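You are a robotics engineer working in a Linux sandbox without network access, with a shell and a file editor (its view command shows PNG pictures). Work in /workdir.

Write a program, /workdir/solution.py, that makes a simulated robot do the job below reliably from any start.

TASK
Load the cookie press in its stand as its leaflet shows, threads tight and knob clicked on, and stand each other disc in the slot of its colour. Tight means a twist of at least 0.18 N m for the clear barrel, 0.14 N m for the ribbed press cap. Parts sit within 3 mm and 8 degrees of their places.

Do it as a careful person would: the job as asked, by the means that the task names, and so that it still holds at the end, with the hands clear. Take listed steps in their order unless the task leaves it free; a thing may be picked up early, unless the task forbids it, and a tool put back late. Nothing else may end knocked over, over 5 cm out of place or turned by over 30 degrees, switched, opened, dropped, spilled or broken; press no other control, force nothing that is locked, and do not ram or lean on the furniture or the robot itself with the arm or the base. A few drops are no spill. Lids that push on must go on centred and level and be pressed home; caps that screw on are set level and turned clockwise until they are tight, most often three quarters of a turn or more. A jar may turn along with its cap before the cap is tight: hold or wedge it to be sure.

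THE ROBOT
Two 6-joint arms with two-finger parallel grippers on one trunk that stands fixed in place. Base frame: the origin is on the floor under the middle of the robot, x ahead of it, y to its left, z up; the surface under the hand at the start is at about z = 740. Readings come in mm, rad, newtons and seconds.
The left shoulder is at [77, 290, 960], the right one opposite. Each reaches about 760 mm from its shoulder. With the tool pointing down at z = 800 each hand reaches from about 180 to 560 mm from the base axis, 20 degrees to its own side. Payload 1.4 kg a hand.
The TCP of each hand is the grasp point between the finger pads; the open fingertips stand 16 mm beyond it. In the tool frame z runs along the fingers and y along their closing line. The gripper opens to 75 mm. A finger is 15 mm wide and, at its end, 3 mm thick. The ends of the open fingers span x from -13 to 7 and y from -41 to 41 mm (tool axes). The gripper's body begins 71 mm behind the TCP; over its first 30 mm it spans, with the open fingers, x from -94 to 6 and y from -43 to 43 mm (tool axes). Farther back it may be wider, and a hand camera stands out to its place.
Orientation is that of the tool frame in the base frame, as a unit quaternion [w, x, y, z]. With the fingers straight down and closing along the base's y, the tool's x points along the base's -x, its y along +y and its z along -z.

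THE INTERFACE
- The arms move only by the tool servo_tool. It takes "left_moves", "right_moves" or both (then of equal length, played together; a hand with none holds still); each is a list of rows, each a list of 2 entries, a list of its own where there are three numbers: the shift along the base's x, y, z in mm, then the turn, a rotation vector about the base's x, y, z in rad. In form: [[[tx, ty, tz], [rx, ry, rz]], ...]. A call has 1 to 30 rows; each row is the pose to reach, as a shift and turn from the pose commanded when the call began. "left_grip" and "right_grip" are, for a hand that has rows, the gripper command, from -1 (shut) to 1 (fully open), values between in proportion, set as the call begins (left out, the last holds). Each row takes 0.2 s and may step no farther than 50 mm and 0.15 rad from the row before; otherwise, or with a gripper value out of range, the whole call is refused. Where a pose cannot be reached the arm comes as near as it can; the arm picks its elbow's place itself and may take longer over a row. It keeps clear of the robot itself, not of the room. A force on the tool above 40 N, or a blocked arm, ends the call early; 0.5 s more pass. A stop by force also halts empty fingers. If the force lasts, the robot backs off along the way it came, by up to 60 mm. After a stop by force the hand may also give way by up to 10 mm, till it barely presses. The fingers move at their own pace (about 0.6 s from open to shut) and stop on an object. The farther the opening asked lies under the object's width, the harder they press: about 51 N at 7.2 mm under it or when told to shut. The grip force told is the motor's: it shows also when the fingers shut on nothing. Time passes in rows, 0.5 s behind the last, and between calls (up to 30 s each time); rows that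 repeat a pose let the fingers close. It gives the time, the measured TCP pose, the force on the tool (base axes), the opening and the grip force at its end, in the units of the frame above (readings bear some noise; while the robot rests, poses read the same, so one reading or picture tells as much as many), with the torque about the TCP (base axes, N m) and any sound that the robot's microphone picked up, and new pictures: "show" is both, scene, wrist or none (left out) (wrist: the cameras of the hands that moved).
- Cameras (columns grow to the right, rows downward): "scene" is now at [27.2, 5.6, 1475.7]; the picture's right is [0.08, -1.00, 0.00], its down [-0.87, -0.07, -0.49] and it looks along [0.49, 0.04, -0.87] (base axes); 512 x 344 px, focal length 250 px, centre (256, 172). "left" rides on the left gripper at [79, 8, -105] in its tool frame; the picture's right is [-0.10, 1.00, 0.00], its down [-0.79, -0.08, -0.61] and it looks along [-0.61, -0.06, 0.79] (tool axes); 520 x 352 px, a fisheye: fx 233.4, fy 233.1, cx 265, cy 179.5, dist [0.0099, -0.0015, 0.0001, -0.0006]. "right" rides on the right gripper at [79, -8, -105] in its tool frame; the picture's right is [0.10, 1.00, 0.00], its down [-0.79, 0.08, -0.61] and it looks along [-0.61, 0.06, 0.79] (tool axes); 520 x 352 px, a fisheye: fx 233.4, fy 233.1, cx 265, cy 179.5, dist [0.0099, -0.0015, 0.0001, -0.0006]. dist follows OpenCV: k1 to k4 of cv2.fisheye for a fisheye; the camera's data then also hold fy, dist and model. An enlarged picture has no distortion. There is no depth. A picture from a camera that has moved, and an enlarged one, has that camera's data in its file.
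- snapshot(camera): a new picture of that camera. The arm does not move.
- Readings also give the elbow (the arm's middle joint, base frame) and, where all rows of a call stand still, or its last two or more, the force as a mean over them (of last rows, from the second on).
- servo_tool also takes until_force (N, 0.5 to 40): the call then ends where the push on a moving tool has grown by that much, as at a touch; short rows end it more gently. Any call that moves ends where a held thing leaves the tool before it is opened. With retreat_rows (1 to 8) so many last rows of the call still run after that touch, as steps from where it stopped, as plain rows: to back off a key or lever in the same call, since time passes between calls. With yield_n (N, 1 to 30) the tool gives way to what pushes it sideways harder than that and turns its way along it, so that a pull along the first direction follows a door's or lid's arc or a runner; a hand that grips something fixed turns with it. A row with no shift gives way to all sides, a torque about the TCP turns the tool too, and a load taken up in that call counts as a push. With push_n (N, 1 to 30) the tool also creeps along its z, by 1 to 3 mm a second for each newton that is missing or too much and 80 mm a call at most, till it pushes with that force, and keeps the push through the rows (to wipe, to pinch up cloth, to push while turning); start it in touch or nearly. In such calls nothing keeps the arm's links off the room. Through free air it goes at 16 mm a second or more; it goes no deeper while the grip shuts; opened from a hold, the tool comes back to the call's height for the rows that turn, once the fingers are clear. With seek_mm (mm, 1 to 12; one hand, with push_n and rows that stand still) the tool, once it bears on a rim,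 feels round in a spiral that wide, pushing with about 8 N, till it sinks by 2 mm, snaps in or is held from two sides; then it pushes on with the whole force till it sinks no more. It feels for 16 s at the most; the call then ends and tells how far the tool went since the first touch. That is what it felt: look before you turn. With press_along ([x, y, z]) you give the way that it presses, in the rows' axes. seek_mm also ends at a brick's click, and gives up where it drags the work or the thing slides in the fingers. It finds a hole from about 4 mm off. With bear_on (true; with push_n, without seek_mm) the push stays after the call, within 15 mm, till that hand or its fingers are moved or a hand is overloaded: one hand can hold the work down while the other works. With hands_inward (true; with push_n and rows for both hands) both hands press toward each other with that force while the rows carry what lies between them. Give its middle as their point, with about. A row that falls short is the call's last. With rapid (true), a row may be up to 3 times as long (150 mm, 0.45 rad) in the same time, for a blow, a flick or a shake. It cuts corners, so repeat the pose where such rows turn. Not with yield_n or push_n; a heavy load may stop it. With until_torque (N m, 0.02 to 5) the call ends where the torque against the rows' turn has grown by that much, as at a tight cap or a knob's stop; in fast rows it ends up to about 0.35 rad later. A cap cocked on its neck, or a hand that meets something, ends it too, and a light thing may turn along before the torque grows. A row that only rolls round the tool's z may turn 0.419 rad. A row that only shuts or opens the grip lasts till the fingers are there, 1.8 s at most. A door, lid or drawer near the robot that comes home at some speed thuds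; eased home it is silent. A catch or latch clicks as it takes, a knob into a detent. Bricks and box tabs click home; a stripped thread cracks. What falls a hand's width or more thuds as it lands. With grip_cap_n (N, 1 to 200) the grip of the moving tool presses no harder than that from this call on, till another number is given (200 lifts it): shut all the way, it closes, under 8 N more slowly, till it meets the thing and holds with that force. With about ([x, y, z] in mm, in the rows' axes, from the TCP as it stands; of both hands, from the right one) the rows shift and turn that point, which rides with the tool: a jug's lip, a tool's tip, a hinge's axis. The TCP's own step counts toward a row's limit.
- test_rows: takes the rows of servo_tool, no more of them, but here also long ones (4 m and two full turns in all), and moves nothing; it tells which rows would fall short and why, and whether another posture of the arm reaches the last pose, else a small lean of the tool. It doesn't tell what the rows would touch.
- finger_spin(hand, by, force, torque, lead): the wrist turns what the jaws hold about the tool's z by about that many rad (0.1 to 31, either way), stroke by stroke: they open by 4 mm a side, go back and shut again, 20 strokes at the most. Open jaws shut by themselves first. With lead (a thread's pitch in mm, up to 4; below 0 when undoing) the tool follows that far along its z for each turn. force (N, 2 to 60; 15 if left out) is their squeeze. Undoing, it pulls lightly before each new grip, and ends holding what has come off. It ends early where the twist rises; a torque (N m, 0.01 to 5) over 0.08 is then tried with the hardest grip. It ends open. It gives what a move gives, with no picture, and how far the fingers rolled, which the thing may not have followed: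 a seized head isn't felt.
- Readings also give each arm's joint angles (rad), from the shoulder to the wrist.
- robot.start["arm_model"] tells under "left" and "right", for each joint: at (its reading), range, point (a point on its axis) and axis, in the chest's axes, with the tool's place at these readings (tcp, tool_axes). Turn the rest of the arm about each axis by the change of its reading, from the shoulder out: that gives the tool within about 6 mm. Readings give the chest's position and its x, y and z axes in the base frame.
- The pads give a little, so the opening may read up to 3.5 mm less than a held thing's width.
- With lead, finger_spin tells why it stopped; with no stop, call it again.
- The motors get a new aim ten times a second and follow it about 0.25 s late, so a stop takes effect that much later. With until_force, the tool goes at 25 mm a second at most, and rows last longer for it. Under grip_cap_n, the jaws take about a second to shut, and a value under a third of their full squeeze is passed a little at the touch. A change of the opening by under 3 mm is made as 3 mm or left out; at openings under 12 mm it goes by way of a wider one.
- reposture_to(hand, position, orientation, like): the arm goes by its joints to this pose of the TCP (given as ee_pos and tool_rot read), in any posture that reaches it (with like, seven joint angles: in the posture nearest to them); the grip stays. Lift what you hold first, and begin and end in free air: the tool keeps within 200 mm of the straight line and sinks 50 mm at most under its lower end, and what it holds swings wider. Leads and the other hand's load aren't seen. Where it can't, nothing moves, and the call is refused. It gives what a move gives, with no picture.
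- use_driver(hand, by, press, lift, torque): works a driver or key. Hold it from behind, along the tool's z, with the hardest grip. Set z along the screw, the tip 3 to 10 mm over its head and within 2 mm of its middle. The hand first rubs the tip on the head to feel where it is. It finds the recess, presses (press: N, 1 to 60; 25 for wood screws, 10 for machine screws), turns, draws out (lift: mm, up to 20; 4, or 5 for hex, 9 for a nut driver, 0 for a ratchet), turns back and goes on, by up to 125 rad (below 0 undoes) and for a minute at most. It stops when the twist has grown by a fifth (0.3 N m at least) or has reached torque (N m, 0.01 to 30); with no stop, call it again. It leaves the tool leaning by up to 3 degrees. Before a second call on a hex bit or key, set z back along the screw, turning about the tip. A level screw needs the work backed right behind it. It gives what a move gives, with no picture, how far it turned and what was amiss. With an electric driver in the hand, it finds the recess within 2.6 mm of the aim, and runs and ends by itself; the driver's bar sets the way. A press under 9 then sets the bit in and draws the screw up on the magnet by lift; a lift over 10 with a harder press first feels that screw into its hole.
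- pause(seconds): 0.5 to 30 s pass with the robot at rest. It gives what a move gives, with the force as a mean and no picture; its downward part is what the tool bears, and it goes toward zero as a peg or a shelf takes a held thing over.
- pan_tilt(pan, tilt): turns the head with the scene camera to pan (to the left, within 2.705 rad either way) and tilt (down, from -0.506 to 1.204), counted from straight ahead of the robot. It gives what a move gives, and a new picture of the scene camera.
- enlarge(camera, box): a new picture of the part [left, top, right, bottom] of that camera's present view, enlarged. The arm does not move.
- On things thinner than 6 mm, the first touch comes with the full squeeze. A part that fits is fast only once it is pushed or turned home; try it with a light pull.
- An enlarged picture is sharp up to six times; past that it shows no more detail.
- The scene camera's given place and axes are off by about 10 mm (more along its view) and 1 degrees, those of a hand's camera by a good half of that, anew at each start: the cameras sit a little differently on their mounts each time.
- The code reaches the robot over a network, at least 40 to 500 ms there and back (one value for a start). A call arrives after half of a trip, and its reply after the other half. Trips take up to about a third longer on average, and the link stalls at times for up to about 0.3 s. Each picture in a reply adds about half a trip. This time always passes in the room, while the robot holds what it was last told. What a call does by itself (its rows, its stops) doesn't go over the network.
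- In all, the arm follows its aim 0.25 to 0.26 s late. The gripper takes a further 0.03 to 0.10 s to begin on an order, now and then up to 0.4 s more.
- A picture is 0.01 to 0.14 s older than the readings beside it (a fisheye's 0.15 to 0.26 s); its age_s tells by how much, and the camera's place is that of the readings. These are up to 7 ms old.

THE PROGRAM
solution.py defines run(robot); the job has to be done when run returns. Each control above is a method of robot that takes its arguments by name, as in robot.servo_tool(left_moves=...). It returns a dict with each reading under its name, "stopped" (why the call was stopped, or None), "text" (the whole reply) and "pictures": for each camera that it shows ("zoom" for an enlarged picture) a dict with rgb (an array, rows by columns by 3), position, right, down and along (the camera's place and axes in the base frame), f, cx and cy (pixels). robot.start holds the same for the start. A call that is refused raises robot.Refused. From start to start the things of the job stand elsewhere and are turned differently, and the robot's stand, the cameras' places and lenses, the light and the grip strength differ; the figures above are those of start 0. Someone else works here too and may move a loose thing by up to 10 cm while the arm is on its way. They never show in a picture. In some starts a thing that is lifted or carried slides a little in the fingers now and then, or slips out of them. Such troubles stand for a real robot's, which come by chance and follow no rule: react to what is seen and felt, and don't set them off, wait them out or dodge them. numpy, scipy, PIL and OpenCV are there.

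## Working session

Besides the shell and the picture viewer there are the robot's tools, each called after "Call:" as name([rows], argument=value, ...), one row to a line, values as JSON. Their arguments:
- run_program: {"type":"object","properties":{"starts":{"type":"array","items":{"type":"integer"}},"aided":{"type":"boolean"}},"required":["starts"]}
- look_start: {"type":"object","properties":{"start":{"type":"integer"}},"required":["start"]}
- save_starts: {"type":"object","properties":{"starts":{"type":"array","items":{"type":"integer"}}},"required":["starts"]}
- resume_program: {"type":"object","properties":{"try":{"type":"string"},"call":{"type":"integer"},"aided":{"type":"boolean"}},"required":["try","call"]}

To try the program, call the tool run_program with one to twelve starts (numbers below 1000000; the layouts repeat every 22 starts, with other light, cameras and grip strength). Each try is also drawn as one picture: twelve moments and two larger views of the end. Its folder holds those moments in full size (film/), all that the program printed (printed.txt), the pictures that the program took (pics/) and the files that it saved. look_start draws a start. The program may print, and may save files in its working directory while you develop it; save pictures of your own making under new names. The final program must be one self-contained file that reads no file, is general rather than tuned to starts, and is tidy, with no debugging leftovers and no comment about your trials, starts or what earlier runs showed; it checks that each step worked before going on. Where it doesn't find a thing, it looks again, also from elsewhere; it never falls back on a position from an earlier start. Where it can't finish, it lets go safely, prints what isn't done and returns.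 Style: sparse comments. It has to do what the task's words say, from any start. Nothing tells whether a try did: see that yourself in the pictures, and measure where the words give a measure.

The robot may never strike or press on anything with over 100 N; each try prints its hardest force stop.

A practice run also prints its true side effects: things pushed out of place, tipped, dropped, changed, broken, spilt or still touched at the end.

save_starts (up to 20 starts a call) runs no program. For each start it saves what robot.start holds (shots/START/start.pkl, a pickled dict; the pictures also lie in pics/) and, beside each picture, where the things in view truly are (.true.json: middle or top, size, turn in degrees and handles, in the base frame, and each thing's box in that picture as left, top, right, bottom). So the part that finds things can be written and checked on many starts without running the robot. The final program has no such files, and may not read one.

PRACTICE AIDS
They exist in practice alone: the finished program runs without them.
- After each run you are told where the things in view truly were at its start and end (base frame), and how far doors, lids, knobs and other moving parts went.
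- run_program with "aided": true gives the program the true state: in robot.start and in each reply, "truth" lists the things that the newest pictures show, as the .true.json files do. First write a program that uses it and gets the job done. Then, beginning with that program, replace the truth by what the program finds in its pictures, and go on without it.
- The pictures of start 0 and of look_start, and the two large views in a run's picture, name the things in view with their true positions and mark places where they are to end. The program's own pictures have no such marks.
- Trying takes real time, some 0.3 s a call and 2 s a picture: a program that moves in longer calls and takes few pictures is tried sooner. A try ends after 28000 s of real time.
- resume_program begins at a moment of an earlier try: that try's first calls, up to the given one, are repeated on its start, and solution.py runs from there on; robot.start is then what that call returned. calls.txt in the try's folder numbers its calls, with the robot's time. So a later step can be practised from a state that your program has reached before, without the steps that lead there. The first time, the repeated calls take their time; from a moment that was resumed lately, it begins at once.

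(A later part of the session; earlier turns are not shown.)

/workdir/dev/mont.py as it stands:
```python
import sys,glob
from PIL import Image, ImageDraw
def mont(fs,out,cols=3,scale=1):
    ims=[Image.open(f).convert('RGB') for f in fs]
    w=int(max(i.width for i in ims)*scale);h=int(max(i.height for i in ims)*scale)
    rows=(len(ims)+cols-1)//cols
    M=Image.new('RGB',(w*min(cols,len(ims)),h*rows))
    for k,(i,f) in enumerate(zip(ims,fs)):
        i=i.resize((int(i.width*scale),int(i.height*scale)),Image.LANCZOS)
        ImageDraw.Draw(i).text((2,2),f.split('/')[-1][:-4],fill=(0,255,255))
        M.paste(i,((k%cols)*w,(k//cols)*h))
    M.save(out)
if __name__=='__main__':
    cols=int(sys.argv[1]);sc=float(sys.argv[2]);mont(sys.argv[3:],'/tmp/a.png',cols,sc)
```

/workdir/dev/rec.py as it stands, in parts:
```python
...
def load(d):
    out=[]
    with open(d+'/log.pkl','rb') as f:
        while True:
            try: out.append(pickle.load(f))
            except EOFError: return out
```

Call:
run_program(starts=[232,233,234,235,236,237,238,239,240,241,242,253], aided=true)

```text
start 232: the program ran to its end; ended at 940 s after 465 calls; force stops 0; side effects: none; picture: runs/049_start232/film.png
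truly, at the start (base frame, mm): slate press stand middle [343.0, -40.0, 755.0], turned 97.0 degrees; nozzle ring middle [536.0, 163.0, 750.0], turned -5.0 degrees; tree disc middle [367.0, 222.0, 759.0], turned -109.0 degrees; chilled dough log middle [428.0, -226.0, 765.0], turned 101.0 degrees; press piston middle [587.0, -268.0, 779.0], turned -39.0 degrees; star disc middle [490.0, 11.0, 769.0], turned 11.0 degrees; heart disc middle [476.0, 82.0, 769.0], turned 11.0 degrees; fish disc middle [497.0, -24.0, 769.0], turned 11.0 degrees; shell disc middle [483.0, 47.0, 769.0], turned 11.0 degrees; clear barrel middle [604.0, 39.0, 764.0], turned 169.0 degrees; ribbed press cap middle [465.0, -147.0, 748.0], turned 63.0 degrees; black palm knob middle [305.0, -257.0, 754.0], turned -166.0 degrees; disc rest middle [367.0, 222.0, 749.0], turned 71.0 degrees; white disc holder middle [487.0, 29.0, 749.0], turned -79.0 degrees; dough coaster middle [375.0, -385.0, 742.0], turned 90.0 degrees; purple lead middle [365.0, 370.0, 742.0]
truly, at the end (base frame, mm): slate press stand middle [343.0, -40.0, 755.0], turned 97.0 degrees; nozzle ring middle [354.0, -125.0, 772.0], turned -24.0 degrees; tree disc middle [353.0, -124.0, 770.0], turned -150.0 degrees; chilled dough log middle [353.0, -125.0, 797.0], turned 119.0 degrees; press piston middle [353.0, -125.0, 861.0], turned -18.0 degrees; star disc middle [341.0, -36.0, 772.0], turned 7.0 degrees; heart disc middle [339.0, -1.0, 772.0], turned -173.0 degrees; fish disc middle [335.0, 34.0, 772.0], turned -173.0 degrees; shell disc middle [331.0, 69.0, 772.0], turned -173.0 degrees; clear barrel middle [354.0, -125.0, 819.0], turned 14.0 degrees; ribbed press cap middle [354.0, -125.0, 864.0], turned 58.0 degrees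; black palm knob middle [353.0, -125.0, 902.0], turned -145.0 degrees; blue lead middle [365.0, 486.0, 742.0]; purple lead middle [365.0, 370.0, 742.0]; dough coaster middle [375.0, -385.0, 742.0], turned 90.0 degrees; blue round plug middle [463.0, 460.0, 746.0], turned -90.0 degrees

start 233: the program ran to its end; ended at 797 s after 472 calls; force stops 0; side effects: none; picture: runs/049_start233/film.png
truly, at the start (base frame, mm): slate press stand middle [421.0, -9.0, 755.0], turned -83.0 degrees; nozzle ring middle [285.0, 311.0, 750.0], turned -60.0 degrees; tree disc middle [274.0, 199.0, 759.0], turned -59.0 degrees; chilled dough log middle [466.0, -194.0, 765.0], turned -77.0 degrees; press piston middle [610.0, -347.0, 779.0], turned -67.0 degrees; star disc middle [548.0, -115.0, 769.0], turned 1.0 degrees; heart disc middle [546.0, -43.0, 769.0], turned 1.0 degrees; fish disc middle [549.0, -151.0, 769.0], turned 1.0 degrees; shell disc middle [547.0, -79.0, 769.0], turned 1.0 degrees; clear barrel middle [438.0, 252.0, 764.0], turned -16.0 degrees; ribbed press cap middle [267.0, -108.0, 748.0], turned 33.0 degrees; black palm knob middle [291.0, -193.0, 754.0], turned -16.0 degrees; disc rest middle [274.0, 199.0, 749.0], turned 121.0 degrees; dough coaster middle [325.0, -335.0, 742.0], turned 90.0 degrees; purple round plug middle [413.0, 394.0, 746.0], turned -90.0 degrees; purple lead middle [315.0, 420.0, 742.0]
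truly, at the end (base frame, mm): slate press stand middle [422.0, -9.0, 755.0], turned -83.0 degrees; nozzle ring middle [411.0, 75.0, 772.0], turned -145.0 degrees; tree disc middle [411.0, 76.0, 770.0], turned -55.0 degrees; chilled dough log middle [411.0, 76.0, 797.0], turned -71.0 degrees; press piston middle [412.0, 75.0, 861.0], turned -17.0 degrees; heart disc middle [427.0, -48.0, 772.0], turned -173.0 degrees; fish disc middle [430.0, -83.0, 772.0], turned -173.0 degrees; shell disc middle [436.0, -118.0, 772.0], turned -172.0 degrees; clear barrel middle [411.0, 75.0, 819.0], turned 152.0 degrees; ribbed press cap middle [411.0, 75.0, 864.0], turned 67.0 degrees; black palm knob middle [412.0, 75.0, 902.0], turned 20.0 degrees; purple lead middle [315.0, 420.0, 742.0]; blue lead middle [314.0, 536.0, 742.0]; dough coaster middle [325.0, -335.0, 742.0], turned 90.0 degrees; blue round plug middle [413.0, 510.0, 746.0], turned -90.0 degrees; purple flat plug middle [412.0, 446.0, 745.0], turned -90.0 degrees

start 234: the program ran to its end; ended at 995 s after 483 calls; force stops 0; side effects: none; picture: runs/049_start234/film.png
truly, at the start (base frame, mm): slate press stand middle [359.0, -54.0, 755.0], turned 92.0 degrees; nozzle ring middle [647.0, 366.0, 750.0], turned 73.0 degrees; tree disc middle [389.0, 336.0, 759.0], turned -98.0 degrees; chilled dough log middle [525.0, 4.0, 765.0], turned -116.0 degrees; press piston middle [574.0, -219.0, 779.0], turned -151.0 degrees; star disc middle [518.0, 123.0, 769.0], turned -29.0 degrees; heart disc middle [553.0, 186.0, 769.0], turned -29.0 degrees; fish disc middle [501.0, 92.0, 769.0], turned -29.0 degrees; shell disc middle [536.0, 155.0, 769.0], turned -29.0 degrees; clear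 barrel middle [395.0, 177.0, 764.0], turned 119.0 degrees; ribbed press cap middle [608.0, -9.0, 748.0], turned -177.0 degrees; black palm knob middle [707.0, -280.0, 754.0], turned -87.0 degrees; disc rest middle [389.0, 336.0, 749.0], turned 82.0 degrees; white disc holder middle [527.0, 139.0, 749.0], turned -119.0 degrees; dough coaster middle [425.0, -285.0, 742.0], turned 90.0 degrees; purple lead middle [415.0, 470.0, 742.0]
truly, at the end (base frame, mm): slate press stand middle [359.0, -54.0, 755.0], turned 92.0 degrees; nozzle ring middle [362.0, -139.0, 772.0], turned -29.0 degrees; tree disc middle [362.0, -139.0, 770.0], turned -174.0 degrees; chilled dough log middle [362.0, -139.0, 797.0], turned -144.0 degrees; press piston middle [362.0, -139.0, 861.0], turned -134.0 degrees; star disc middle [358.0, -48.0, 772.0], turned 2.0 degrees; heart disc middle [356.0, -13.0, 772.0], turned -178.0 degrees; fish disc middle [503.0, 91.0, 769.0], turned 151.0 degrees; shell disc middle [537.0, 157.0, 769.0], turned -113.0 degrees; clear barrel middle [362.0, -139.0, 819.0], turned 171.0 degrees; ribbed press cap middle [362.0, -139.0, 864.0], turned -177.0 degrees; black palm knob middle [362.0, -139.0, 902.0], turned -56.0 degrees; purple lead middle [415.0, 470.0, 742.0]; disc rest middle [389.0, 336.0, 749.0], turned 82.0 degrees; blue lead middle [415.0, 586.0, 742.0]; dough coaster middle [425.0, -285.0, 742.0], turned 90.0 degrees
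the heart disc is not where it was

start 235: the program ran to its end; ended at 990 s after 486 calls; force stops 0; side effects: none; picture: runs/049_start235/film.png
truly, at the start (base frame, mm): slate press stand middle [405.0, 15.0, 755.0], turned -90.0 degrees; nozzle ring middle [522.0, 163.0, 750.0], turned 11.0 degrees; tree disc middle [444.0, 370.0, 759.0], turned -91.0 degrees; chilled dough log middle [457.0, -205.0, 765.0], turned -154.0 degrees; press piston middle [349.0, -212.0, 779.0], turned -101.0 degrees; heart disc middle [510.0, 77.0, 769.0], turned -4.0 degrees; fish disc middle [503.0, -31.0, 769.0], turned -4.0 degrees; shell disc middle [508.0, 41.0, 769.0], turned -4.0 degrees; clear barrel middle [390.0, 223.0, 764.0], turned 174.0 degrees; ribbed press cap middle [285.0, 96.0, 748.0], turned 103.0 degrees; black palm knob middle [608.0, -249.0, 754.0], turned -66.0 degrees; dough coaster middle [325.0, -285.0, 742.0], turned 90.0 degrees; white disc holder middle [507.0, 23.0, 749.0], turned -94.0 degrees; disc rest middle [444.0, 370.0, 749.0], turned 89.0 degrees; cookie press leaflet middle [690.0, 71.0, 873.0], turned -90.0 degrees; purple round plug middle [413.0, 444.0, 746.0], turned -90.0 degrees
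truly, at the end (base frame, mm): slate press stand middle [405.0, 15.0, 755.0], turned -90.0 degrees; nozzle ring middle [405.0, 100.0, 772.0], turned 28.0 degrees; tree disc middle [405.0, 101.0, 770.0], turned -47.0 degrees; chilled dough log middle [405.0, 100.0, 797.0], turned -142.0 degrees; press piston middle [406.0, 100.0, 861.0], turned 33.0 degrees; star disc middle [405.0, 10.0, 772.0], turned 0.0 degrees; heart disc middle [404.0, -25.0, 772.0], turned 180.0 degrees; fish disc middle [404.0, -60.0, 772.0], turned -180.0 degrees; shell disc middle [406.0, -95.0, 772.0], turned 179.0 degrees; clear barrel middle [405.0, 100.0, 819.0], turned 81.0 degrees; ribbed press cap middle [405.0, 100.0, 864.0], turned 146.0 degrees; black palm knob middle [406.0, 100.0, 902.0], turned -22.0 degrees; purple lead middle [315.0, 470.0, 742.0]; blue lead middle [314.0, 586.0, 742.0]; dough coaster middle [325.0, -285.0, 742.0], turned 90.0 degrees; purple round plug middle [413.0, 444.0, 746.0], turned -90.0 degrees

start 236: the program ran to its end; ended at 923 s after 443 calls; force stops 0; side effects: none; picture: runs/049_start236/film.png
truly, at the start (base frame, mm): slate press stand middle [418.0, -34.0, 755.0], turned -83.0 degrees; nozzle ring middle [572.0, 207.0, 750.0], turned 158.0 degrees; tree disc middle [325.0, 281.0, 759.0], turned -97.0 degrees; chilled dough log middle [300.0, -304.0, 765.0], turned -165.0 degrees; press piston middle [583.0, -154.0, 779.0], turned -134.0 degrees; star disc middle [581.0, -35.0, 769.0], turned 32.0 degrees; heart disc middle [543.0, 25.0, 769.0], turned 32.0 degrees; fish disc middle [601.0, -66.0, 769.0], turned 32.0 degrees; shell disc middle [562.0, -5.0, 769.0], turned 32.0 degrees; clear barrel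 middle [470.0, 287.0, 764.0], turned 121.0 degrees; ribbed press cap middle [572.0, -293.0, 748.0], turned 49.0 degrees; black palm knob middle [453.0, -354.0, 754.0], turned 3.0 degrees; dough coaster middle [375.0, -335.0, 742.0], turned 90.0 degrees; disc rest middle [325.0, 281.0, 749.0], turned 83.0 degrees; white disc holder middle [572.0, -20.0, 749.0], turned -58.0 degrees; purple lead middle [365.0, 420.0, 742.0]
truly, at the end (base frame, mm): slate press stand middle [418.0, -34.0, 755.0], turned -83.0 degrees; nozzle ring middle [408.0, 50.0, 772.0], turned 95.0 degrees; tree disc middle [408.0, 50.0, 770.0], turned -130.0 degrees; chilled dough log middle [408.0, 51.0, 797.0], turned -114.0 degrees; press piston middle [409.0, 50.0, 861.0], turned -99.0 degrees; star disc middle [420.0, -40.0, 772.0], turned -173.0 degrees; heart disc middle [423.0, -74.0, 772.0], turned -173.0 degrees; fish disc middle [426.0, -109.0, 772.0], turned -173.0 degrees; shell disc middle [430.0, -144.0, 772.0], turned -173.0 degrees; clear barrel middle [408.0, 50.0, 819.0], turned -156.0 degrees; ribbed press cap middle [408.0, 50.0, 864.0], turned 98.0 degrees; black palm knob middle [409.0, 50.0, 902.0], turned 89.0 degrees; purple lead middle [365.0, 420.0, 742.0]; blue lead middle [365.0, 536.0, 742.0]; disc rest middle [325.0, 281.0, 749.0], turned 83.0 degrees; dough coaster middle [375.0, -335.0, 742.0], turned 90.0 degrees

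start 237: the program ran to its end; ended at 946 s after 503 calls; force stops 0; side effects: none; picture: runs/049_start237/film.png
truly, at the start (base frame, mm): slate press stand middle [414.0, -34.0, 755.0], turned -80.0 degrees; nozzle ring middle [281.0, 72.0, 750.0], turned -170.0 degrees; tree disc middle [392.0, 339.0, 759.0], turned -75.0 degrees; chilled dough log middle [222.0, -254.0, 765.0], turned 179.0 degrees; press piston middle [294.0, -198.0, 779.0], turned -171.0 degrees; star disc middle [542.0, 52.0, 769.0], turned 0.0 degrees; heart disc middle [542.0, 124.0, 769.0], turned 0.0 degrees; fish disc middle [542.0, 16.0, 769.0], turned 0.0 degrees; shell disc middle [542.0, 88.0, 769.0], turned 0.0 degrees; clear barrel middle [294.0, 237.0, 764.0], turned -11.0 degrees; ribbed press cap middle [450.0, -246.0, 748.0], turned -145.0 degrees; black palm knob middle [297.0, -63.0, 754.0], turned 95.0 degrees; dough coaster middle [325.0, -285.0, 742.0], turned 90.0 degrees; disc rest middle [392.0, 339.0, 749.0], turned 105.0 degrees; white disc holder middle [542.0, 70.0, 749.0], turned -90.0 degrees; purple round plug middle [413.0, 444.0, 746.0], turned -90.0 degrees
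truly, at the end (base frame, mm): slate press stand middle [414.0, -34.0, 755.0], turned -80.0 degrees; nozzle ring middle [398.0, 50.0, 772.0], turned -141.0 degrees; tree disc middle [398.0, 49.0, 770.0], turned -113.0 degrees; chilled dough log middle [398.0, 49.0, 797.0], turned -14.0 degrees; press piston middle [399.0, 50.0, 861.0], turned -176.0 degrees; star disc middle [415.0, -39.0, 772.0], turned 11.0 degrees; heart disc middle [420.0, -74.0, 772.0], turned 11.0 degrees; fish disc middle [426.0, -108.0, 772.0], turned -169.0 degrees; shell disc middle [433.0, -142.0, 772.0], turned -170.0 degrees; clear barrel middle [398.0, 50.0, 819.0], turned 113.0 degrees; ribbed press cap middle [398.0, 50.0, 864.0], turned -122.0 degrees; black palm knob middle [399.0, 50.0, 902.0], turned 122.0 degrees; purple lead middle [315.0, 470.0, 742.0]; blue lead middle [314.0, 586.0, 742.0]; dough coaster middle [325.0, -285.0, 742.0], turned 90.0 degrees; purple round plug middle [413.0, 444.0, 746.0], turned -90.0 degrees

start 238: the program ran to its end; ended at 813 s after 420 calls; force stops 0; side effects: none; picture: runs/049_start238/film.png
truly, at the start (base frame, mm): slate press stand middle [427.0, -10.0, 755.0], turned -89.0 degrees; nozzle ring middle [315.0, 97.0, 750.0], turned 78.0 degrees; tree disc middle [331.0, 282.0, 759.0], turned -100.0 degrees; chilled dough log middle [318.0, -231.0, 765.0], turned 155.0 degrees; press piston middle [599.0, -262.0, 779.0], turned 99.0 degrees; star disc middle [581.0, -55.0, 769.0], turned 21.0 degrees; heart disc middle [555.0, 13.0, 769.0], turned 21.0 degrees; fish disc middle [594.0, -88.0, 769.0], turned 21.0 degrees; clear barrel middle [516.0, 272.0, 764.0], turned 15.0 degrees; ribbed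 press cap middle [570.0, -184.0, 748.0], turned 168.0 degrees; black palm knob middle [425.0, -240.0, 754.0], turned -55.0 degrees; disc rest middle [331.0, 282.0, 749.0], turned 80.0 degrees; dough coaster middle [375.0, -335.0, 742.0], turned 90.0 degrees; white disc holder middle [575.0, -38.0, 749.0], turned -69.0 degrees; purple lead middle [365.0, 420.0, 742.0]; purple round plug middle [463.0, 394.0, 746.0], turned -90.0 degrees
truly, at the end (base frame, mm): slate press stand middle [440.0, 58.0, 755.0], turned -89.0 degrees; nozzle ring middle [439.0, 143.0, 772.0], turned -89.0 degrees; tree disc middle [438.0, 144.0, 784.0], turned -115.0 degrees; chilled dough log middle [318.0, -231.0, 765.0], turned 155.0 degrees; press piston middle [599.0, -262.0, 779.0], turned 99.0 degrees; star disc middle [581.0, -55.0, 769.0], turned 21.0 degrees; heart disc middle [555.0, 13.0, 769.0], turned 21.0 degrees; fish disc middle [594.0, -88.0, 769.0], turned 21.0 degrees; shell disc middle [568.0, -21.0, 769.0], turned 21.0 degrees; clear barrel middle [320.0, 88.0, 787.0], turned 161.0 degrees; ribbed press cap middle [570.0, -184.0, 748.0], turned 168.0 degrees; black palm knob middle [425.0, -240.0, 754.0], turned -55.0 degrees; purple lead middle [365.0, 420.0, 742.0]; blue lead middle [364.0, 536.0, 742.0]; dough coaster middle [375.0, -335.0, 742.0], turned 90.0 degrees; disc rest middle [331.0, 282.0, 749.0], turned 80.0 degrees
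the fingers missed the clear barrel

start 239: the program ran to its end; ended at 866 s after 468 calls; force stops 0; side effects: none; picture: runs/049_start239/film.png
truly, at the start (base frame, mm): slate press stand middle [453.0, -152.0, 755.0], turned -100.0 degrees; nozzle ring middle [592.0, 27.0, 750.0], turned -130.0 degrees; tree disc middle [331.0, 100.0, 759.0], turned -83.0 degrees; chilled dough log middle [317.0, -215.0, 765.0], turned 68.0 degrees; press piston middle [548.0, -342.0, 779.0], turned 2.0 degrees; star disc middle [601.0, -148.0, 769.0], turned 10.0 degrees; heart disc middle [589.0, -77.0, 769.0], turned 10.0 degrees; fish disc middle [607.0, -183.0, 769.0], turned 10.0 degrees; shell disc middle [595.0, -112.0, 769.0], turned 10.0 degrees; clear barrel middle [569.0, 155.0, 764.0], turned 88.0 degrees; ribbed press cap middle [530.0, -430.0, 748.0], turned 138.0 degrees; black palm knob middle [331.0, -279.0, 754.0], turned -82.0 degrees; disc rest middle [331.0, 100.0, 749.0], turned 97.0 degrees; dough coaster middle [375.0, -435.0, 742.0], turned 90.0 degrees; white disc holder middle [598.0, -130.0, 749.0], turned -80.0 degrees; purple lead middle [365.0, 320.0, 742.0]
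truly, at the end (base frame, mm): slate press stand middle [453.0, -152.0, 755.0], turned -100.0 degrees; nozzle ring middle [468.0, -68.0, 772.0], turned -162.0 degrees; tree disc middle [467.0, -68.0, 770.0], turned -110.0 degrees; chilled dough log middle [468.0, -69.0, 797.0], turned 87.0 degrees; press piston middle [468.0, -68.0, 861.0], turned 37.0 degrees; star disc middle [451.0, -157.0, 772.0], turned -10.0 degrees; heart disc middle [445.0, -190.0, 772.0], turned 170.0 degrees; fish disc middle [439.0, -226.0, 772.0], turned 170.0 degrees; shell disc middle [433.0, -260.0, 772.0], turned 170.0 degrees; clear barrel middle [468.0, -68.0, 819.0], turned -143.0 degrees; ribbed press cap middle [468.0, -68.0, 864.0], turned -175.0 degrees; black palm knob middle [468.0, -68.0, 902.0], turned -47.0 degrees; blue lead middle [365.0, 436.0, 742.0]; dough coaster middle [375.0, -435.0, 742.0], turned 90.0 degrees; purple lead middle [365.0, 320.0, 742.0]; blue flat plug middle [462.0, 462.0, 745.0], turned -90.0 degrees

start 240: the program ran to its end; ended at 895 s after 485 calls; force stops 0; side effects: none; picture: runs/049_start240/film.png
truly, at the start (base frame, mm): slate press stand middle [459.0, -78.0, 755.0], turned 97.0 degrees; nozzle ring middle [317.0, 167.0, 750.0], turned -30.0 degrees; tree disc middle [363.0, 307.0, 759.0], turned -107.0 degrees; chilled dough log middle [417.0, -264.0, 768.0], turned 163.0 degrees; press piston middle [330.0, -202.0, 779.0], turned -141.0 degrees; star disc middle [590.0, -55.0, 769.0], turned 6.0 degrees; heart disc middle [583.0, 17.0, 769.0], turned 6.0 degrees; fish disc middle [593.0, -91.0, 769.0], turned 6.0 degrees; shell disc middle [586.0, -19.0, 769.0], turned 6.0 degrees; clear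 barrel middle [577.0, 228.0, 764.0], turned -100.0 degrees; ribbed press cap middle [339.0, -21.0, 748.0], turned 173.0 degrees; black palm knob middle [467.0, -328.0, 754.0], turned -175.0 degrees; dough coaster middle [389.0, -296.0, 742.0], turned 87.0 degrees; disc rest middle [363.0, 307.0, 749.0], turned 73.0 degrees; purple lead middle [365.0, 420.0, 742.0]; purple round plug middle [463.0, 394.0, 746.0], turned -90.0 degrees
truly, at the end (base frame, mm): slate press stand middle [459.0, -78.0, 755.0], turned 97.0 degrees; nozzle ring middle [469.0, -162.0, 772.0], turned -85.0 degrees; chilled dough log middle [470.0, -163.0, 797.0], turned 175.0 degrees; press piston middle [470.0, -162.0, 861.0], turned -137.0 degrees; star disc middle [458.0, -73.0, 772.0], turned 7.0 degrees; heart disc middle [455.0, -38.0, 772.0], turned -173.0 degrees; fish disc middle [449.0, -3.0, 772.0], turned 7.0 degrees; shell disc middle [445.0, 31.0, 772.0], turned -173.0 degrees; clear barrel middle [469.0, -162.0, 819.0], turned -6.0 degrees; ribbed press cap middle [469.0, -162.0, 864.0], turned 164.0 degrees; black palm knob middle [470.0, -162.0, 902.0], turned -153.0 degrees; purple lead middle [365.0, 420.0, 742.0]; blue lead middle [365.0, 536.0, 742.0]; disc rest middle [363.0, 307.0, 749.0], turned 73.0 degrees; dough coaster middle [389.0, -296.0, 742.0], turned 87.0 degrees; purple flat plug middle [462.0, 446.0, 745.0], turned -90.0 degrees

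start 241: the program ran to its end; ended at 876 s after 428 calls; force stops 0; side effects: none; picture: runs/049_start241/film.png
truly, at the start (base frame, mm): slate press stand middle [366.0, -14.0, 755.0], turned -89.0 degrees; nozzle ring middle [222.0, 38.0, 750.0], turned -113.0 degrees; tree disc middle [236.0, 294.0, 759.0], turned -99.0 degrees; chilled dough log middle [302.0, -203.0, 765.0], turned 3.0 degrees; press piston middle [329.0, 192.0, 779.0], turned 167.0 degrees; star disc middle [481.0, -113.0, 769.0], turned 7.0 degrees; heart disc middle [473.0, -41.0, 769.0], turned 7.0 degrees; fish disc middle [485.0, -148.0, 769.0], turned 7.0 degrees; shell disc middle [477.0, -77.0, 769.0], turned 7.0 degrees; clear barrel middle [461.0, 223.0, 764.0], turned -108.0 degrees; ribbed press cap middle [215.0, -195.0, 748.0], turned -140.0 degrees; black palm knob middle [252.0, -87.0, 754.0], turned 65.0 degrees; white disc holder middle [479.0, -95.0, 749.0], turned -83.0 degrees; dough coaster middle [275.0, -335.0, 742.0], turned 90.0 degrees; disc rest middle [236.0, 294.0, 749.0], turned 81.0 degrees; cookie press leaflet middle [654.0, -55.0, 873.0], turned -88.0 degrees
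truly, at the end (base frame, mm): slate press stand middle [366.0, -14.0, 755.0], turned -89.0 degrees; nozzle ring middle [365.0, 71.0, 772.0], turned 149.0 degrees; tree disc middle [365.0, 71.0, 770.0], turned -85.0 degrees; chilled dough log middle [365.0, 71.0, 797.0], turned 56.0 degrees; press piston middle [366.0, 71.0, 861.0], turned 153.0 degrees; star disc middle [367.0, -20.0, 772.0], turned 1.0 degrees; heart disc middle [365.0, -55.0, 772.0], turned -180.0 degrees; fish disc middle [366.0, -90.0, 772.0], turned -179.0 degrees; shell disc middle [367.0, -124.0, 772.0], turned -180.0 degrees; clear barrel middle [365.0, 71.0, 819.0], turned 138.0 degrees; ribbed press cap middle [365.0, 71.0, 864.0], turned 10.0 degrees; black palm knob middle [366.0, 71.0, 902.0], turned 26.0 degrees; purple lead middle [265.0, 420.0, 742.0]; blue lead middle [264.0, 536.0, 742.0]; disc rest middle [236.0, 294.0, 749.0], turned 81.0 degrees; dough coaster middle [275.0, -335.0, 742.0], turned 90.0 degrees

start 242: the program ran to its end; ended at 1047 s after 544 calls; force stops 0; side effects: none; picture: runs/049_start242/film.png
truly, at the start (base frame, mm): slate press stand middle [440.0, -141.0, 755.0], turned -94.0 degrees; nozzle ring middle [344.0, 68.0, 750.0], turned 84.0 degrees; tree disc middle [421.0, 259.0, 759.0], turned -122.0 degrees; chilled dough log middle [583.0, -228.0, 765.0], turned 139.0 degrees; press piston middle [328.0, -226.0, 779.0], turned -128.0 degrees; star disc middle [569.0, -21.0, 769.0], turned 16.0 degrees; heart disc middle [549.0, 49.0, 769.0], turned 16.0 degrees; fish disc middle [578.0, -55.0, 769.0], turned 16.0 degrees; shell disc middle [559.0, 14.0, 769.0], turned 16.0 degrees; clear barrel middle [548.0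, 232.0, 764.0], turned 40.0 degrees; ribbed press cap middle [307.0, -130.0, 748.0], turned 177.0 degrees; black palm knob middle [541.0, -138.0, 754.0], turned 88.0 degrees; disc rest middle [421.0, 259.0, 749.0], turned 58.0 degrees; dough coaster middle [375.0, -335.0, 742.0], turned 90.0 degrees; white disc holder middle [564.0, -3.0, 749.0], turned -74.0 degrees; purple lead middle [365.0, 420.0, 742.0]
truly, at the end (base frame, mm): slate press stand middle [440.0, -141.0, 755.0], turned -94.0 degrees; nozzle ring middle [445.0, -56.0, 772.0], turned 84.0 degrees; chilled dough log middle [446.0, -56.0, 797.0], turned 148.0 degrees; press piston middle [446.0, -56.0, 861.0], turned -118.0 degrees; star disc middle [440.0, -146.0, 772.0], turned 176.0 degrees; heart disc middle [437.0, -181.0, 772.0], turned -4.0 degrees; fish disc middle [436.0, -216.0, 772.0], turned 176.0 degrees; shell disc middle [431.0, -250.0, 772.0], turned 176.0 degrees; clear barrel middle [445.0, -56.0, 819.0], turned 79.0 degrees; ribbed press cap middle [445.0, -56.0, 864.0], turned 156.0 degrees; black palm knob middle [446.0, -56.0, 902.0], turned 100.0 degrees; purple lead middle [365.0, 420.0, 742.0]; blue lead middle [365.0, 536.0, 742.0]; dough coaster middle [375.0, -335.0, 742.0], turned 90.0 degrees; purple flat plug middle [462.0, 446.0, 745.0], turned -90.0 degrees; blue round plug middle [463.0, 510.0, 746.0], turned -90.0 degrees

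start 253: the program ran to its end; ended at 837 s after 502 calls; force stops 0; side effects: none; picture: runs/049_start253/film.png
truly, at the start (base frame, mm): slate press stand middle [400.0, -14.0, 755.0], turned -135.0 degrees; nozzle ring middle [571.0, 244.0, 750.0], turned 99.0 degrees; tree disc middle [389.0, 244.0, 759.0], turned -88.0 degrees; chilled dough log middle [306.0, -340.0, 765.0], turned 178.0 degrees; press piston middle [360.0, -190.0, 779.0], turned -35.0 degrees; star disc middle [593.0, -12.0, 769.0], turned -7.0 degrees; heart disc middle [602.0, 60.0, 769.0], turned -7.0 degrees; fish disc middle [588.0, -48.0, 769.0], turned -7.0 degrees; shell disc middle [597.0, 24.0, 769.0], turned -7.0 degrees; clear barrel middle [399.0, 350.0, 765.0], turned -4.0 degrees; ribbed press cap middle [460.0, -227.0, 748.0], turned -50.0 degrees; black palm knob middle [551.0, -262.0, 754.0], turned 33.0 degrees; disc rest middle [389.0, 244.0, 749.0], turned 92.0 degrees; dough coaster middle [375.0, -335.0, 742.0], turned 90.0 degrees; white disc holder middle [595.0, 6.0, 749.0], turned -97.0 degrees; purple lead middle [365.0, 420.0, 742.0]
truly, at the end (base frame, mm): slate press stand middle [400.0, -14.0, 755.0], turned -135.0 degrees; nozzle ring middle [461.0, 46.0, 772.0], turned 44.0 degrees; tree disc middle [461.0, 47.0, 770.0], turned -84.0 degrees; chilled dough log middle [461.0, 47.0, 797.0], turned 37.0 degrees; press piston middle [461.0, 47.0, 861.0], turned -7.0 degrees; star disc middle [396.0, -18.0, 772.0], turned 119.0 degrees; heart disc middle [373.0, -43.0, 772.0], turned 135.0 degrees; fish disc middle [348.0, -68.0, 772.0], turned 135.0 degrees; shell disc middle [323.0, -92.0, 772.0], turned 135.0 degrees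; clear barrel middle [461.0, 46.0, 819.0], turned 81.0 degrees; ribbed press cap middle [461.0, 46.0, 864.0], turned -22.0 degrees; black palm knob middle [461.0, 47.0, 902.0], turned 79.0 degrees; purple lead middle [365.0, 420.0, 742.0]; blue lead middle [364.0, 536.0, 742.0]; dough coaster middle [375.0, -335.0, 742.0], turned 90.0 degrees; purple flat plug middle [462.0, 446.0, 745.0], turned -90.0 degrees
```

```bash
cd /workdir && . dev/env; grep -v "stroke\|twist\|== save\|held" runs/049_start238/notes.txt | sed 's/survey.*/survey/' | cut -c1-125 | sed -n '12,75p'
```

```text
 34    73 stand sup 0.20/14 [-2.4 4.9 -1.5|0.6 0.4 0.1]
 34    73 stand sup 0.19/13 [-2.3 4.8 -1.1|0.4 0.3 0.1]
 34    73 TROUBLE the stand is not where it was
 40    81 survey
 42    91 leaning 0.47 0.45 4
 42    91 nozzle ring sup 0.47/83 [-1.0 -1.2 -1.6|-0.2 -0.1 -0.8]
 42    91 plan nozzle ring right above 52 5.38 7.32 None [[-0.0, 500.0], [-1.0, -329.5], [0.0, 768.3]]
 45   107 leaning 0.74 0.73 1
 45   107 nozzle ring sup 0.74/108 [-4.8 6.3 4.8|1.0 -0.4 -0.5]
 52   118 at grasp [-0.1 1.1 0.9|0.1 -0.2 -0.0]
 53   120 gripped 63.60 25.50 [0.5 1.6 1.5|0.3 -0.3 -0.0]
 58   130 set down [0.0 -0.4 -3.1|-0.2 0.5 0.1]
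 63   138 leaning 0.77 0.74 2
 63   138 nozzle ring sup 0.77/53 [0.5 -25.3 4.3|-0.1 0.7 179.9]
 63   138 plan nozzle ring right above 52 6.08 5.09 None None
 65   145 leaning 0.71 0.71 1
 65   145 nozzle ring sup 0.71/96 [-1.3 5.7 -0.8|0.3 0.1 0.1]
 69   152 at grasp [-0.1 0.1 -3.3|-0.0 -0.4 -0.0]
 70   154 gripped 63.60 25.60 [1.6 0.3 -4.2|0.1 -1.0 -0.0]
 73   160 slid 0 77 86
 73   160 stand sup 0.97/130 [-4.1 1.4 1.1|0.5 0.2 -0.6]
 75   163 stand sup 0.94/79 [-0.8 0.7 0.2|-0.0 -0.0 0.1]
 75   163 poised [1.7 1.8 6.9|0.4 -0.3 0.0]
 76   166 dipped [0.6 2.0 -0.6|0.4 -0.3 0.3] [-0.9, -2.7, 4.8]
 79   170 stand sup 0.86/68 [-0.2 -0.0 0.2|0.0 0.0 -0.1]
 79   170 poised [0.8 1.2 6.3|0.3 -0.4 -0.1]
 80   173 dipped [-0.1 2.1 -1.1|0.7 -0.3 0.2] [-3.5, -5.7, 4.7]
 83   176 stand sup 0.90/72 [0.5 -1.3 0.4|-0.1 -0.1 -0.2]
 89   184 poised [2.0 1.1 5.6|1.0 -0.7 -0.1]
 90   186 dipped [1.0 0.4 -0.8|0.7 -0.4 -0.1] [-1.1, -2.1, 3.5]
 93   190 stand sup 0.86/68 [-0.8 0.9 0.2|-0.0 0.0 0.2]
 96   194 poised [0.5 3.2 7.7|1.0 -1.0 0.1]
 97   196 dipped [-1.0 2.4 -0.6|0.5 -0.7 0.1] [-0.8, -2.8, 3.9]
100   200 stand sup 0.93/76 [0.5 -0.9 0.3|-0.0 -0.0 -0.2]
102   203 poised [0.1 0.0 4.5|0.2 -0.3 -0.1]
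103   205 dipped [0.4 0.5 -0.7|0.4 -0.3 -0.1] [-1.8, -0.6, 3.5]
106   208 stand sup 0.94/79 [-0.8 0.5 -0.1|0.0 0.1 0.1]
109   213 poised [2.1 3.7 7.9|1.1 -0.9 -0.1]
110   215 dipped [1.0 3.5 -0.6|1.0 -0.7 0.0] [-0.7, -1.8, 3.2]
113   218 stand sup 0.92/80 [0.2 -0.1 0.2|0.0 -0.0 -0.0]
121   229 poised [0.2 3.9 7.4|0.8 -0.7 0.4]
122   231 dipped [-1.0 3.7 -0.5|0.6 -0.5 0.5] [-2.7, -2.2, 3.8]
125   234 stand sup 0.92/86 [-0.1 0.1 -0.1|0.0 0.0 -0.0]
130   242 poised [-1.3 0.3 4.3|0.6 0.2 0.0]
131   244 dipped [-1.1 0.5 -0.4|0.6 0.1 0.0] [-1.3, -0.4, 2.5]
134   247 stand sup 0.90/76 [-0.2 0.2 0.2|-0.1 -0.0 0.1]
139   254 poised [1.5 -1.1 4.4|0.4 -0.3 0.2]
140   256 dipped [2.0 -0.4 -0.5|0.5 -0.4 0.2] [-2.2, -2.6, 3.0]
143   259 stand sup 0.91/77 [-0.2 0.4 0.3|0.0 0.0 -0.0]
149   267 poised [3.0 1.3 7.3|1.1 -0.8 -0.3]
150   269 dipped [1.3 -0.6 -1.0|0.4 -0.4 -0.3] [-1.8, -3.0, 3.0]
152   273 plan nozzle ring right above 52 6.08 5.19 None [[0.0, 320.0], [0.0, 120.0], [1.0, 740.0]]
154   276 slid 0 74 103
156   280 set down [0.9 3.9 2.7|0.9 -0.4 0.2]
159   284 TROUBLE the nozzle ring does not go in
165   293 survey
167   302 leaning 0.47 0.48 5
167   302 nozzle ring sup 0.47/83 [-0.3 1.3 -0.8|0.1 -0.1 -0.0]
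167   302 plan nozzle ring left above 0 0.00 0.04 None None
169   308 leaning 0.49 0.49 1
169   308 nozzle ring sup 0.49/85 [1.0 -0.5 0.1|0.1 -0.1 0.1]
174   315 at grasp [0.0 0.2 -0.3|0.0 0.1 0.2]
175   317 gripped 56.10 26.40 [1.5 -0.9 -0.9|-0.2 -0.3 0.1]
178   321 stand sup 1.00/77 [-0.1 2.0 -0.4|0.2 0.1 0.2]
```

```bash
cd /workdir && . dev/env; awk '/seated palm knob/{f=1} f' runs/049_start234/notes.txt | grep -v "stroke\|twist\|== save\|held\|stand sup\|poised\|dipped\|down\|pressed" | cut -c1-150 | head -48
```

```text
336   692 seated palm knob sup 0.78/74 [-0.7 -0.9 0.8|-0.1 0.3 -0.0]
336   692 plan star disc left faces 0 0.01 0.43 None None
339   708 holder sup 0.82/71 [0.0 2.0 -1.2|0.0 0.0 0.4]
339   708 hue [1.8, -0.5]
345   717 at grasp [-0.1 0.1 2.3|-0.0 0.2 -0.1]
346   720 gripped 2.40 18.10 [-0.1 0.1 2.3|-0.1 0.2 -0.1]
366   750 seated star disc sup 0.88/44 [-0.1 0.2 -0.4|-0.1 -0.0 0.1]
366   750 plan heart disc left faces 0 0.04 0.16 None None
368   758 holder sup 0.91/86 [-0.6 1.3 -2.0|0.1 0.1 0.1]
368   758 hue [0.5, 1.2]
372   765 at grasp [0.6 0.8 0.8|0.0 0.6 -0.0]
373   768 gripped 2.40 17.90 [-2.4 1.5 0.5|0.2 1.3 -0.1]
377   775 INJECT drop heart disc [486.8, 116.4, 871.1]
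377   775 TROUBLE injected
387   784 survey {'heart disc': [435, 436, 762, 59]}
389   799 leaning 0.93 0.98 2
389   799 heart disc sup 0.93/41 [-15.1 10.3 2.6|-21.6 -1.9 -0.7]
389   799 plan heart disc left faces 0 0.09 0.16 None None
391   804 leaning 0.47 0.98 1
391   804 heart disc sup 0.98/43 [-1.2 2.1 -2.2|-4.7 0.5 -0.7]
395   811 at grasp [0.6 -0.5 -0.2|-0.2 0.1 -0.0]
396   814 gripped 0.00 0.10 [0.7 -0.4 -0.1|-0.1 0.0 -0.0]
397   815 TROUBLE the fingers missed the heart disc
403   822 survey {'heart disc': [518, 150, 767, 25]}
405   831 leaning 0.23 0.27 4
405   831 heart disc sup 0.23/18 [-2.3 -1.1 -0.5|0.1 0.1 -0.2]
405   831 TROUBLE the heart disc is not where it was
410   841 survey {}
410   841 plan heart disc left faces 0 4.01 0.16 None None
412   849 holder sup 0.77/82 [-0.1 0.4 -0.6|0.0 0.0 0.3]
412   849 hue [0.3, 1.7]
416   856 at grasp [-0.8 0.0 -0.6|0.3 0.2 -0.2]
417   858 gripped 0.00 39.60 [0.7 -0.6 -0.7|0.1 -0.2 -0.0]
418   859 TROUBLE the fingers missed the heart disc
424   867 survey {'heart disc': [518, 150, 767, 25]}
426   876 leaning 0.30 0.23 4
426   876 heart disc sup 0.30/24 [-2.2 -1.1 0.8|0.8 -4.1 0.8]
426   876 plan heart disc left above 0 2.59 1.50 None [[0.0, 392.1], [0.0, 342.5], [1.0, 758.0]]
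428   885 leaning 0.53 0.53 1
428   885 heart disc sup 0.53/43 [1.7 3.9 0.5|0.1 -0.0 2.1]
431   889 heart disc sup 0.42/25 [0.2 1.4 -0.0|0.1 0.1 0.2]
434   894 at grasp [0.6 0.9 -0.3|-0.0 -0.3 -0.0]
435   897 gripped 46.80 13.40 [1.1 0.7 -0.2|-0.1 -0.5 0.1]
438   901 slid 0 17 70
445   911 leaning 0.41 0.48 1
445   911 heart disc sup 0.41/39 [0.4 0.5 -0.9|0.0 0.0 -0.0]
445   911 plan heart disc left side -38 2.43 2.26 None None
447   916 leaning 0.66 0.62 1
```

```bash
cd /workdir && . dev/env; awk '$1>=447' runs/049_start234/notes.txt | grep -v "== save\|held\|poised\|dipped\|down\|pressed" | cut -c1-110 | head -14; echo; awk '$1>=190' runs/049_start238/notes.txt | grep -v "stroke\|twist\|== save\|held\|stand sup\|poised\|dipped" | sed 's/survey.*/survey/' | cut -c1-110 | head -44; cd runs/049_start234/fits; python3 /workdir/dev/mont.py 4 0.7 389*heart* 391*heart* 405*heart* 412* ../../049_start238/fits/075*held* ../../049_start238/fits/075*stand* ../../049_start238/fits/*seated_tree*
```

```text
447   916 leaning 0.66 0.62 1
447   916 heart disc sup 0.66/63 [-1.2 -0.8 -1.1|-0.1 0.0 0.0]
451   923 at grasp [-0.9 0.0 -1.0|0.1 0.0 -0.1]
452   926 gripped 46.40 12.30 [-0.9 0.1 -0.8|0.1 0.2 -0.2]
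455   932 slid 0 45 64
455   932 stand sup 0.77/150 [0.9 -1.4 0.1|-0.2 -0.1 -0.0]
457   935 stand sup 0.70/190 [0.1 -0.6 0.1|-0.1 -0.0 0.1]
470   953 stand sup 0.77/175 [0.3 0.2 0.5|-0.1 -0.0 0.0]
470   953 seated heart disc sup 0.85/53 [-1.2 0.3 -0.4|-1.2 -0.0 -0.5]
476   963 survey {'heart disc': [353, -10, 786, 90]}
478   972 leaning 0.83 0.81 3
478   972 heart disc sup 0.83/58 [2.6 -3.7 -0.2|-0.1 -0.6 -179.3]
478   972 plan heart disc left side -75 1.01 1.00 None None
481   986 leaning 0.16 0.33 1

191   339 seated nozzle ring sup 0.45/57 [0.6 0.0 -0.9|0.1 -0.2 0.0]
191   339 plan tree disc left above 0 0.00 0.10 None None
193   343 tree disc sup 0.79/76 [0.9 2.7 -0.9|0.1 0.0 -0.0]
196   346 tree disc sup 0.86/83 [-0.1 0.2 -0.2|0.1 0.0 0.0]
197   348 at grasp [-0.2 -0.4 1.1|0.0 0.0 0.2]
198   351 gripped 46.80 13.50 [0.3 -0.7 1.2|-0.1 -0.0 0.1]
207   362 trimmed [-0.4 0.1 0.6|-0.1 -0.3 0.1] [-2.5, 0.4, 2.5]
210   366 seated tree disc sup 0.15/9 [-0.1 -0.3 -0.3|0.5 0.2 -0.0]
210   366 on ring [[-0.1, 0.8], [-0.4, 3.0], [0.9, 8.7]]
212   369 clear barrel sup 0.77/63 [3.2 -1.4 -0.0|-0.0 0.1 0.5]
214   369 ends 0.14 [1.0, 0.2, -0.0]
214   369 plan clear barrel left side -62 0.55 1.11 None [[-0.5, 343.8], [-0.9, 41.1], [0.0, 764.0]]
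216   387 clear barrel sup 0.90/76 [0.7 3.1 -0.1|-0.0 0.1 0.9]
219   392 at grasp [-0.9 0.6 0.7|-0.1 0.1 -0.1]
220   394 gripped 47.10 36.30 [-1.3 0.7 0.7|-0.1 0.3 -0.1]
225   406 set down [-0.7 0.5 1.5|0.2 0.1 -0.3]
228   410 plan clear barrel left side 62 0.82 0.49 None [[0.0, 460.0], [0.0, 280.0], [1.0, 740.0]]
230   415 clear barrel sup 0.90/72 [-2.2 3.3 0.0|-0.0 0.0 -0.8]
234   422 at grasp [-0.2 -1.0 -0.6|-0.1 0.1 0.1]
235   423 gripped 46.50 36.30 [0.9 -3.4 -0.6|-0.7 -0.2 0.2]
238   430 slid 0 62 85
240   434 set down [6.4 0.1 7.3|-0.2 -2.2 0.1]
243   439 plan clear barrel left above 0 0.01 0.12 None None
245   443 clear barrel sup 0.58/109 [0.2 -0.2 -2.3|0.3 -0.0 -0.0]
250   451 at grasp [-0.4 0.9 1.3|-0.2 0.1 0.1]
251   453 gripped 46.80 36.10 [0.5 0.9 1.3|-0.2 -0.2 0.1]
331   567 plan clear barrel left above 0 0.01 0.00 None [[0.0, 320.0], [0.0, 80.0], [1.0, 740.0]]
335   575 set down [-0.8 -0.3 -0.9|0.0 0.2 -0.0]
338   579 TROUBLE the clear barrel does not go in
343   587 survey
345   595 leaning 0.41 0.40 1
345   595 clear barrel sup 0.41/34 [-4.5 -6.8 -0.0|0.0 0.0 -2.6]
347   595 ends 0 [-0.1, 1.0, 0.0]
347   595 TROUBLE no way to take the clear barrel to its place
352   635 survey
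354   643 leaning 0.41 0.41 1
354   643 clear barrel sup 0.41/34 [-3.0 -8.3 0.0|0.0 0.0 -2.8]
356   643 ends 0.02 [-0.1, 1.0, 0.0]
356   643 TROUBLE no way to take the clear barrel to its place
365   672 survey
367   695 leaning 0.43 0.40 3
367   695 clear barrel sup 0.43/36 [13.9 17.2 0.9|-15.4 -1.3 -0.4]
369   695 ends 0 [0.0, 1.0, 0.0]
369   695 plan clear barrel left above 38 2.60 1.86 None None
```

View /tmp/a.png

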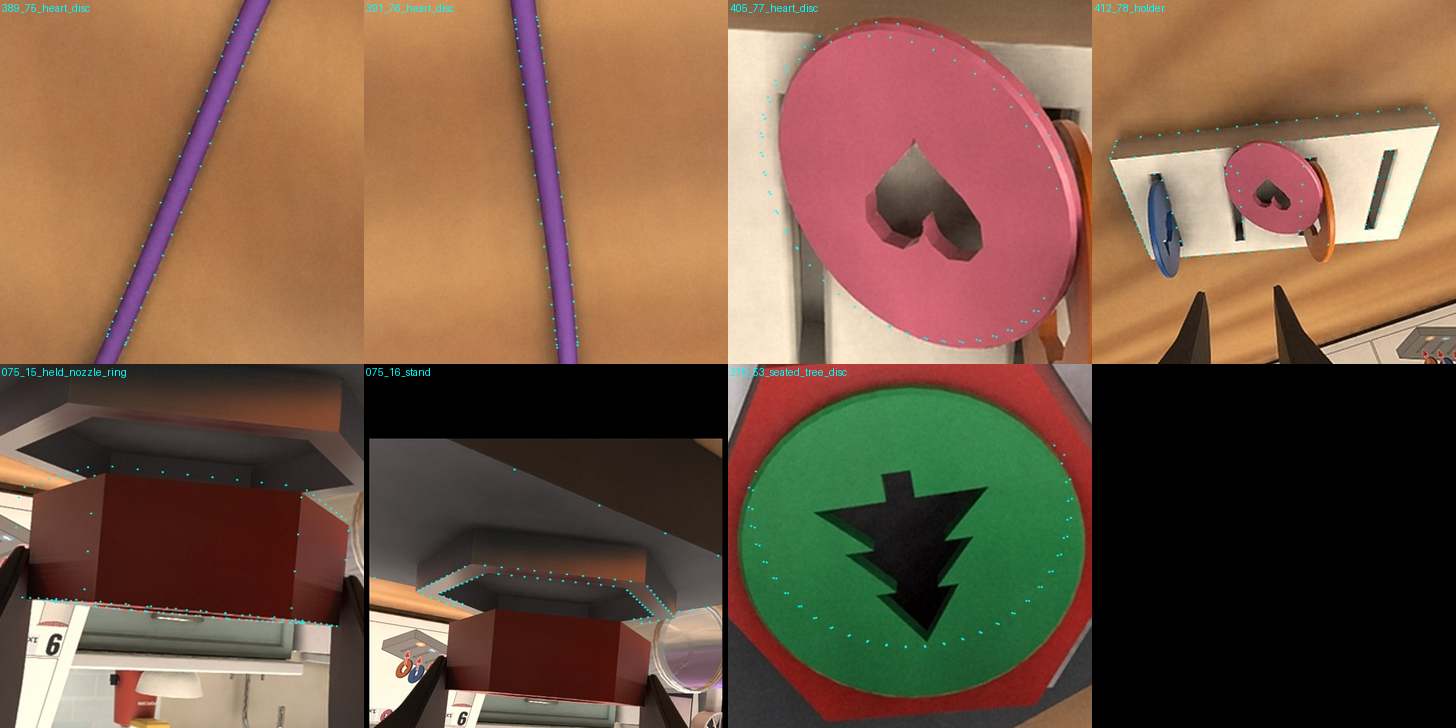

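```bash
cd /workdir && . dev/env; sed -n '1,11p' runs/049_start238/notes.txt | cut -c1-110 | tail -6; grep -n "def ring_shape" -A22 src/shape.py; python3 - <<'E'
import sys;sys.path[:0]=['src','dev']
from rec import load
log=load('runs/049_start238');last=None
for i in range(0,195):
    k,kw,r,t=log[i]
    for x in r.get('truth',[]):
        if x['name']=='nozzle ring':
            s=(round(x.get('tilt',0)/20),round(x['centre'][0]/60),round(x['centre'][1]/60))
            if s!=last: print(i,x['centre'],x.get('tilt'),end='; ')
            last=s
E
cd runs/049_start238/fits; python3 /workdir/dev/mont.py 4 0.7 0[12]*_nozzle_ring* 042* 167* 169* 191*seated* 2>/dev/null; ls 0[12]*ring*
```

```text
 18    37 == save nozzle ring
 18    37 plan nozzle ring left above 0 0.05 0.04 None None
 21    50 nozzle ring sup 0.80/140 [-0.5 0.2 -1.8|0.0 -0.1 0.3]
 26    57 at grasp [-0.5 -0.2 -1.0|-0.2 0.3 0.4]
 27    59 gripped 56.10 26.10 [0.5 -0.8 -1.1|-0.3 0.0 0.4]
 31    70 INJECT drop nozzle ring [379.5, 80.7, 828.4]
56:def ring_shape(flats=56.5, h=21., bore=24.6, ledge=6.5, hole=19.4):
57-    s = Shape()
58-    box_sides(s, hexagon(flats, 0), 0, h, RED, 8, weight=1.0)
59-    u = spokes(48)
60-    s.crease(circle(bore, h, ANY), -u, UP, BRIGHT, 1.0)
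61-    s.crease(circle(hole, 0, ANY), -u, -UP, BRIGHT, 1.0)
62-    s.fixed.append(circle(hole, ledge, ANY, 24, weight=0.3))
63-    a = spokes(12, np.pi / 6)
64-    outer = np.where(np.arange(12) % 2, flats / 2, flats / np.sqrt(3))[:, None] * a * 0.985
65-    inner = a * (bore + 1.2)
66-    s.solids = [prism([outer[i - 1], outer[i], inner[i], inner[i - 1]], 0.3, h - 0.3) for i in range(12)]
67-    return s
68-
69-
70-def disc_shape(colour, r=24., h=3., c=0.6):
71-    s = Shape()
72-    s.rim(r - c, h, colour, (1, 1), weight=0.4)
73-    s.rim(r, h - c, colour, (1, 0), (1, 1), weight=0)
74-    s.rim(r, c, colour, (1, 0), (1, -1), weight=0)
75-    s.rim(r - c, 0, colour, (1, -1), (0, -1), weight=0)
76-    s.solids = [drum(r - 1.2, 0.4, h - 0.4)]
77-    return s
78-
0 [315.0, 97.0, 750.0] 0; 29 [370.0, 84.0, 817.0] 1; 30 [321.0, 34.0, 750.0] 180; 55 [511.0, -325.0, 796.0] 91; 57 [509.0, -326.0, 775.0] 92; 58 [513.0, -328.0, 769.0] 92; 60 [514.0, -327.0, 768.0] 90; 72 [445.0, 147.0, 806.0] 179; 95 [443.0, 151.0, 789.0] 178; 97 [442.0, 149.0, 781.0] 179; 109 [445.0, 151.0, 788.0] 179; 111 [441.0, 146.0, 801.0] 180; 115 [442.0, 151.0, 788.0] 179; 118 [443.0, 149.0, 787.0] 179; 121 [443.0, 151.0, 788.0] 179; 123 [442.0, 148.0, 801.0] 180; 153 [324.0, 129.0, 776.0] 180; 177 [440.0, 141.0, 809.0] 179; 021_5_nozzle_ring.jpg
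```

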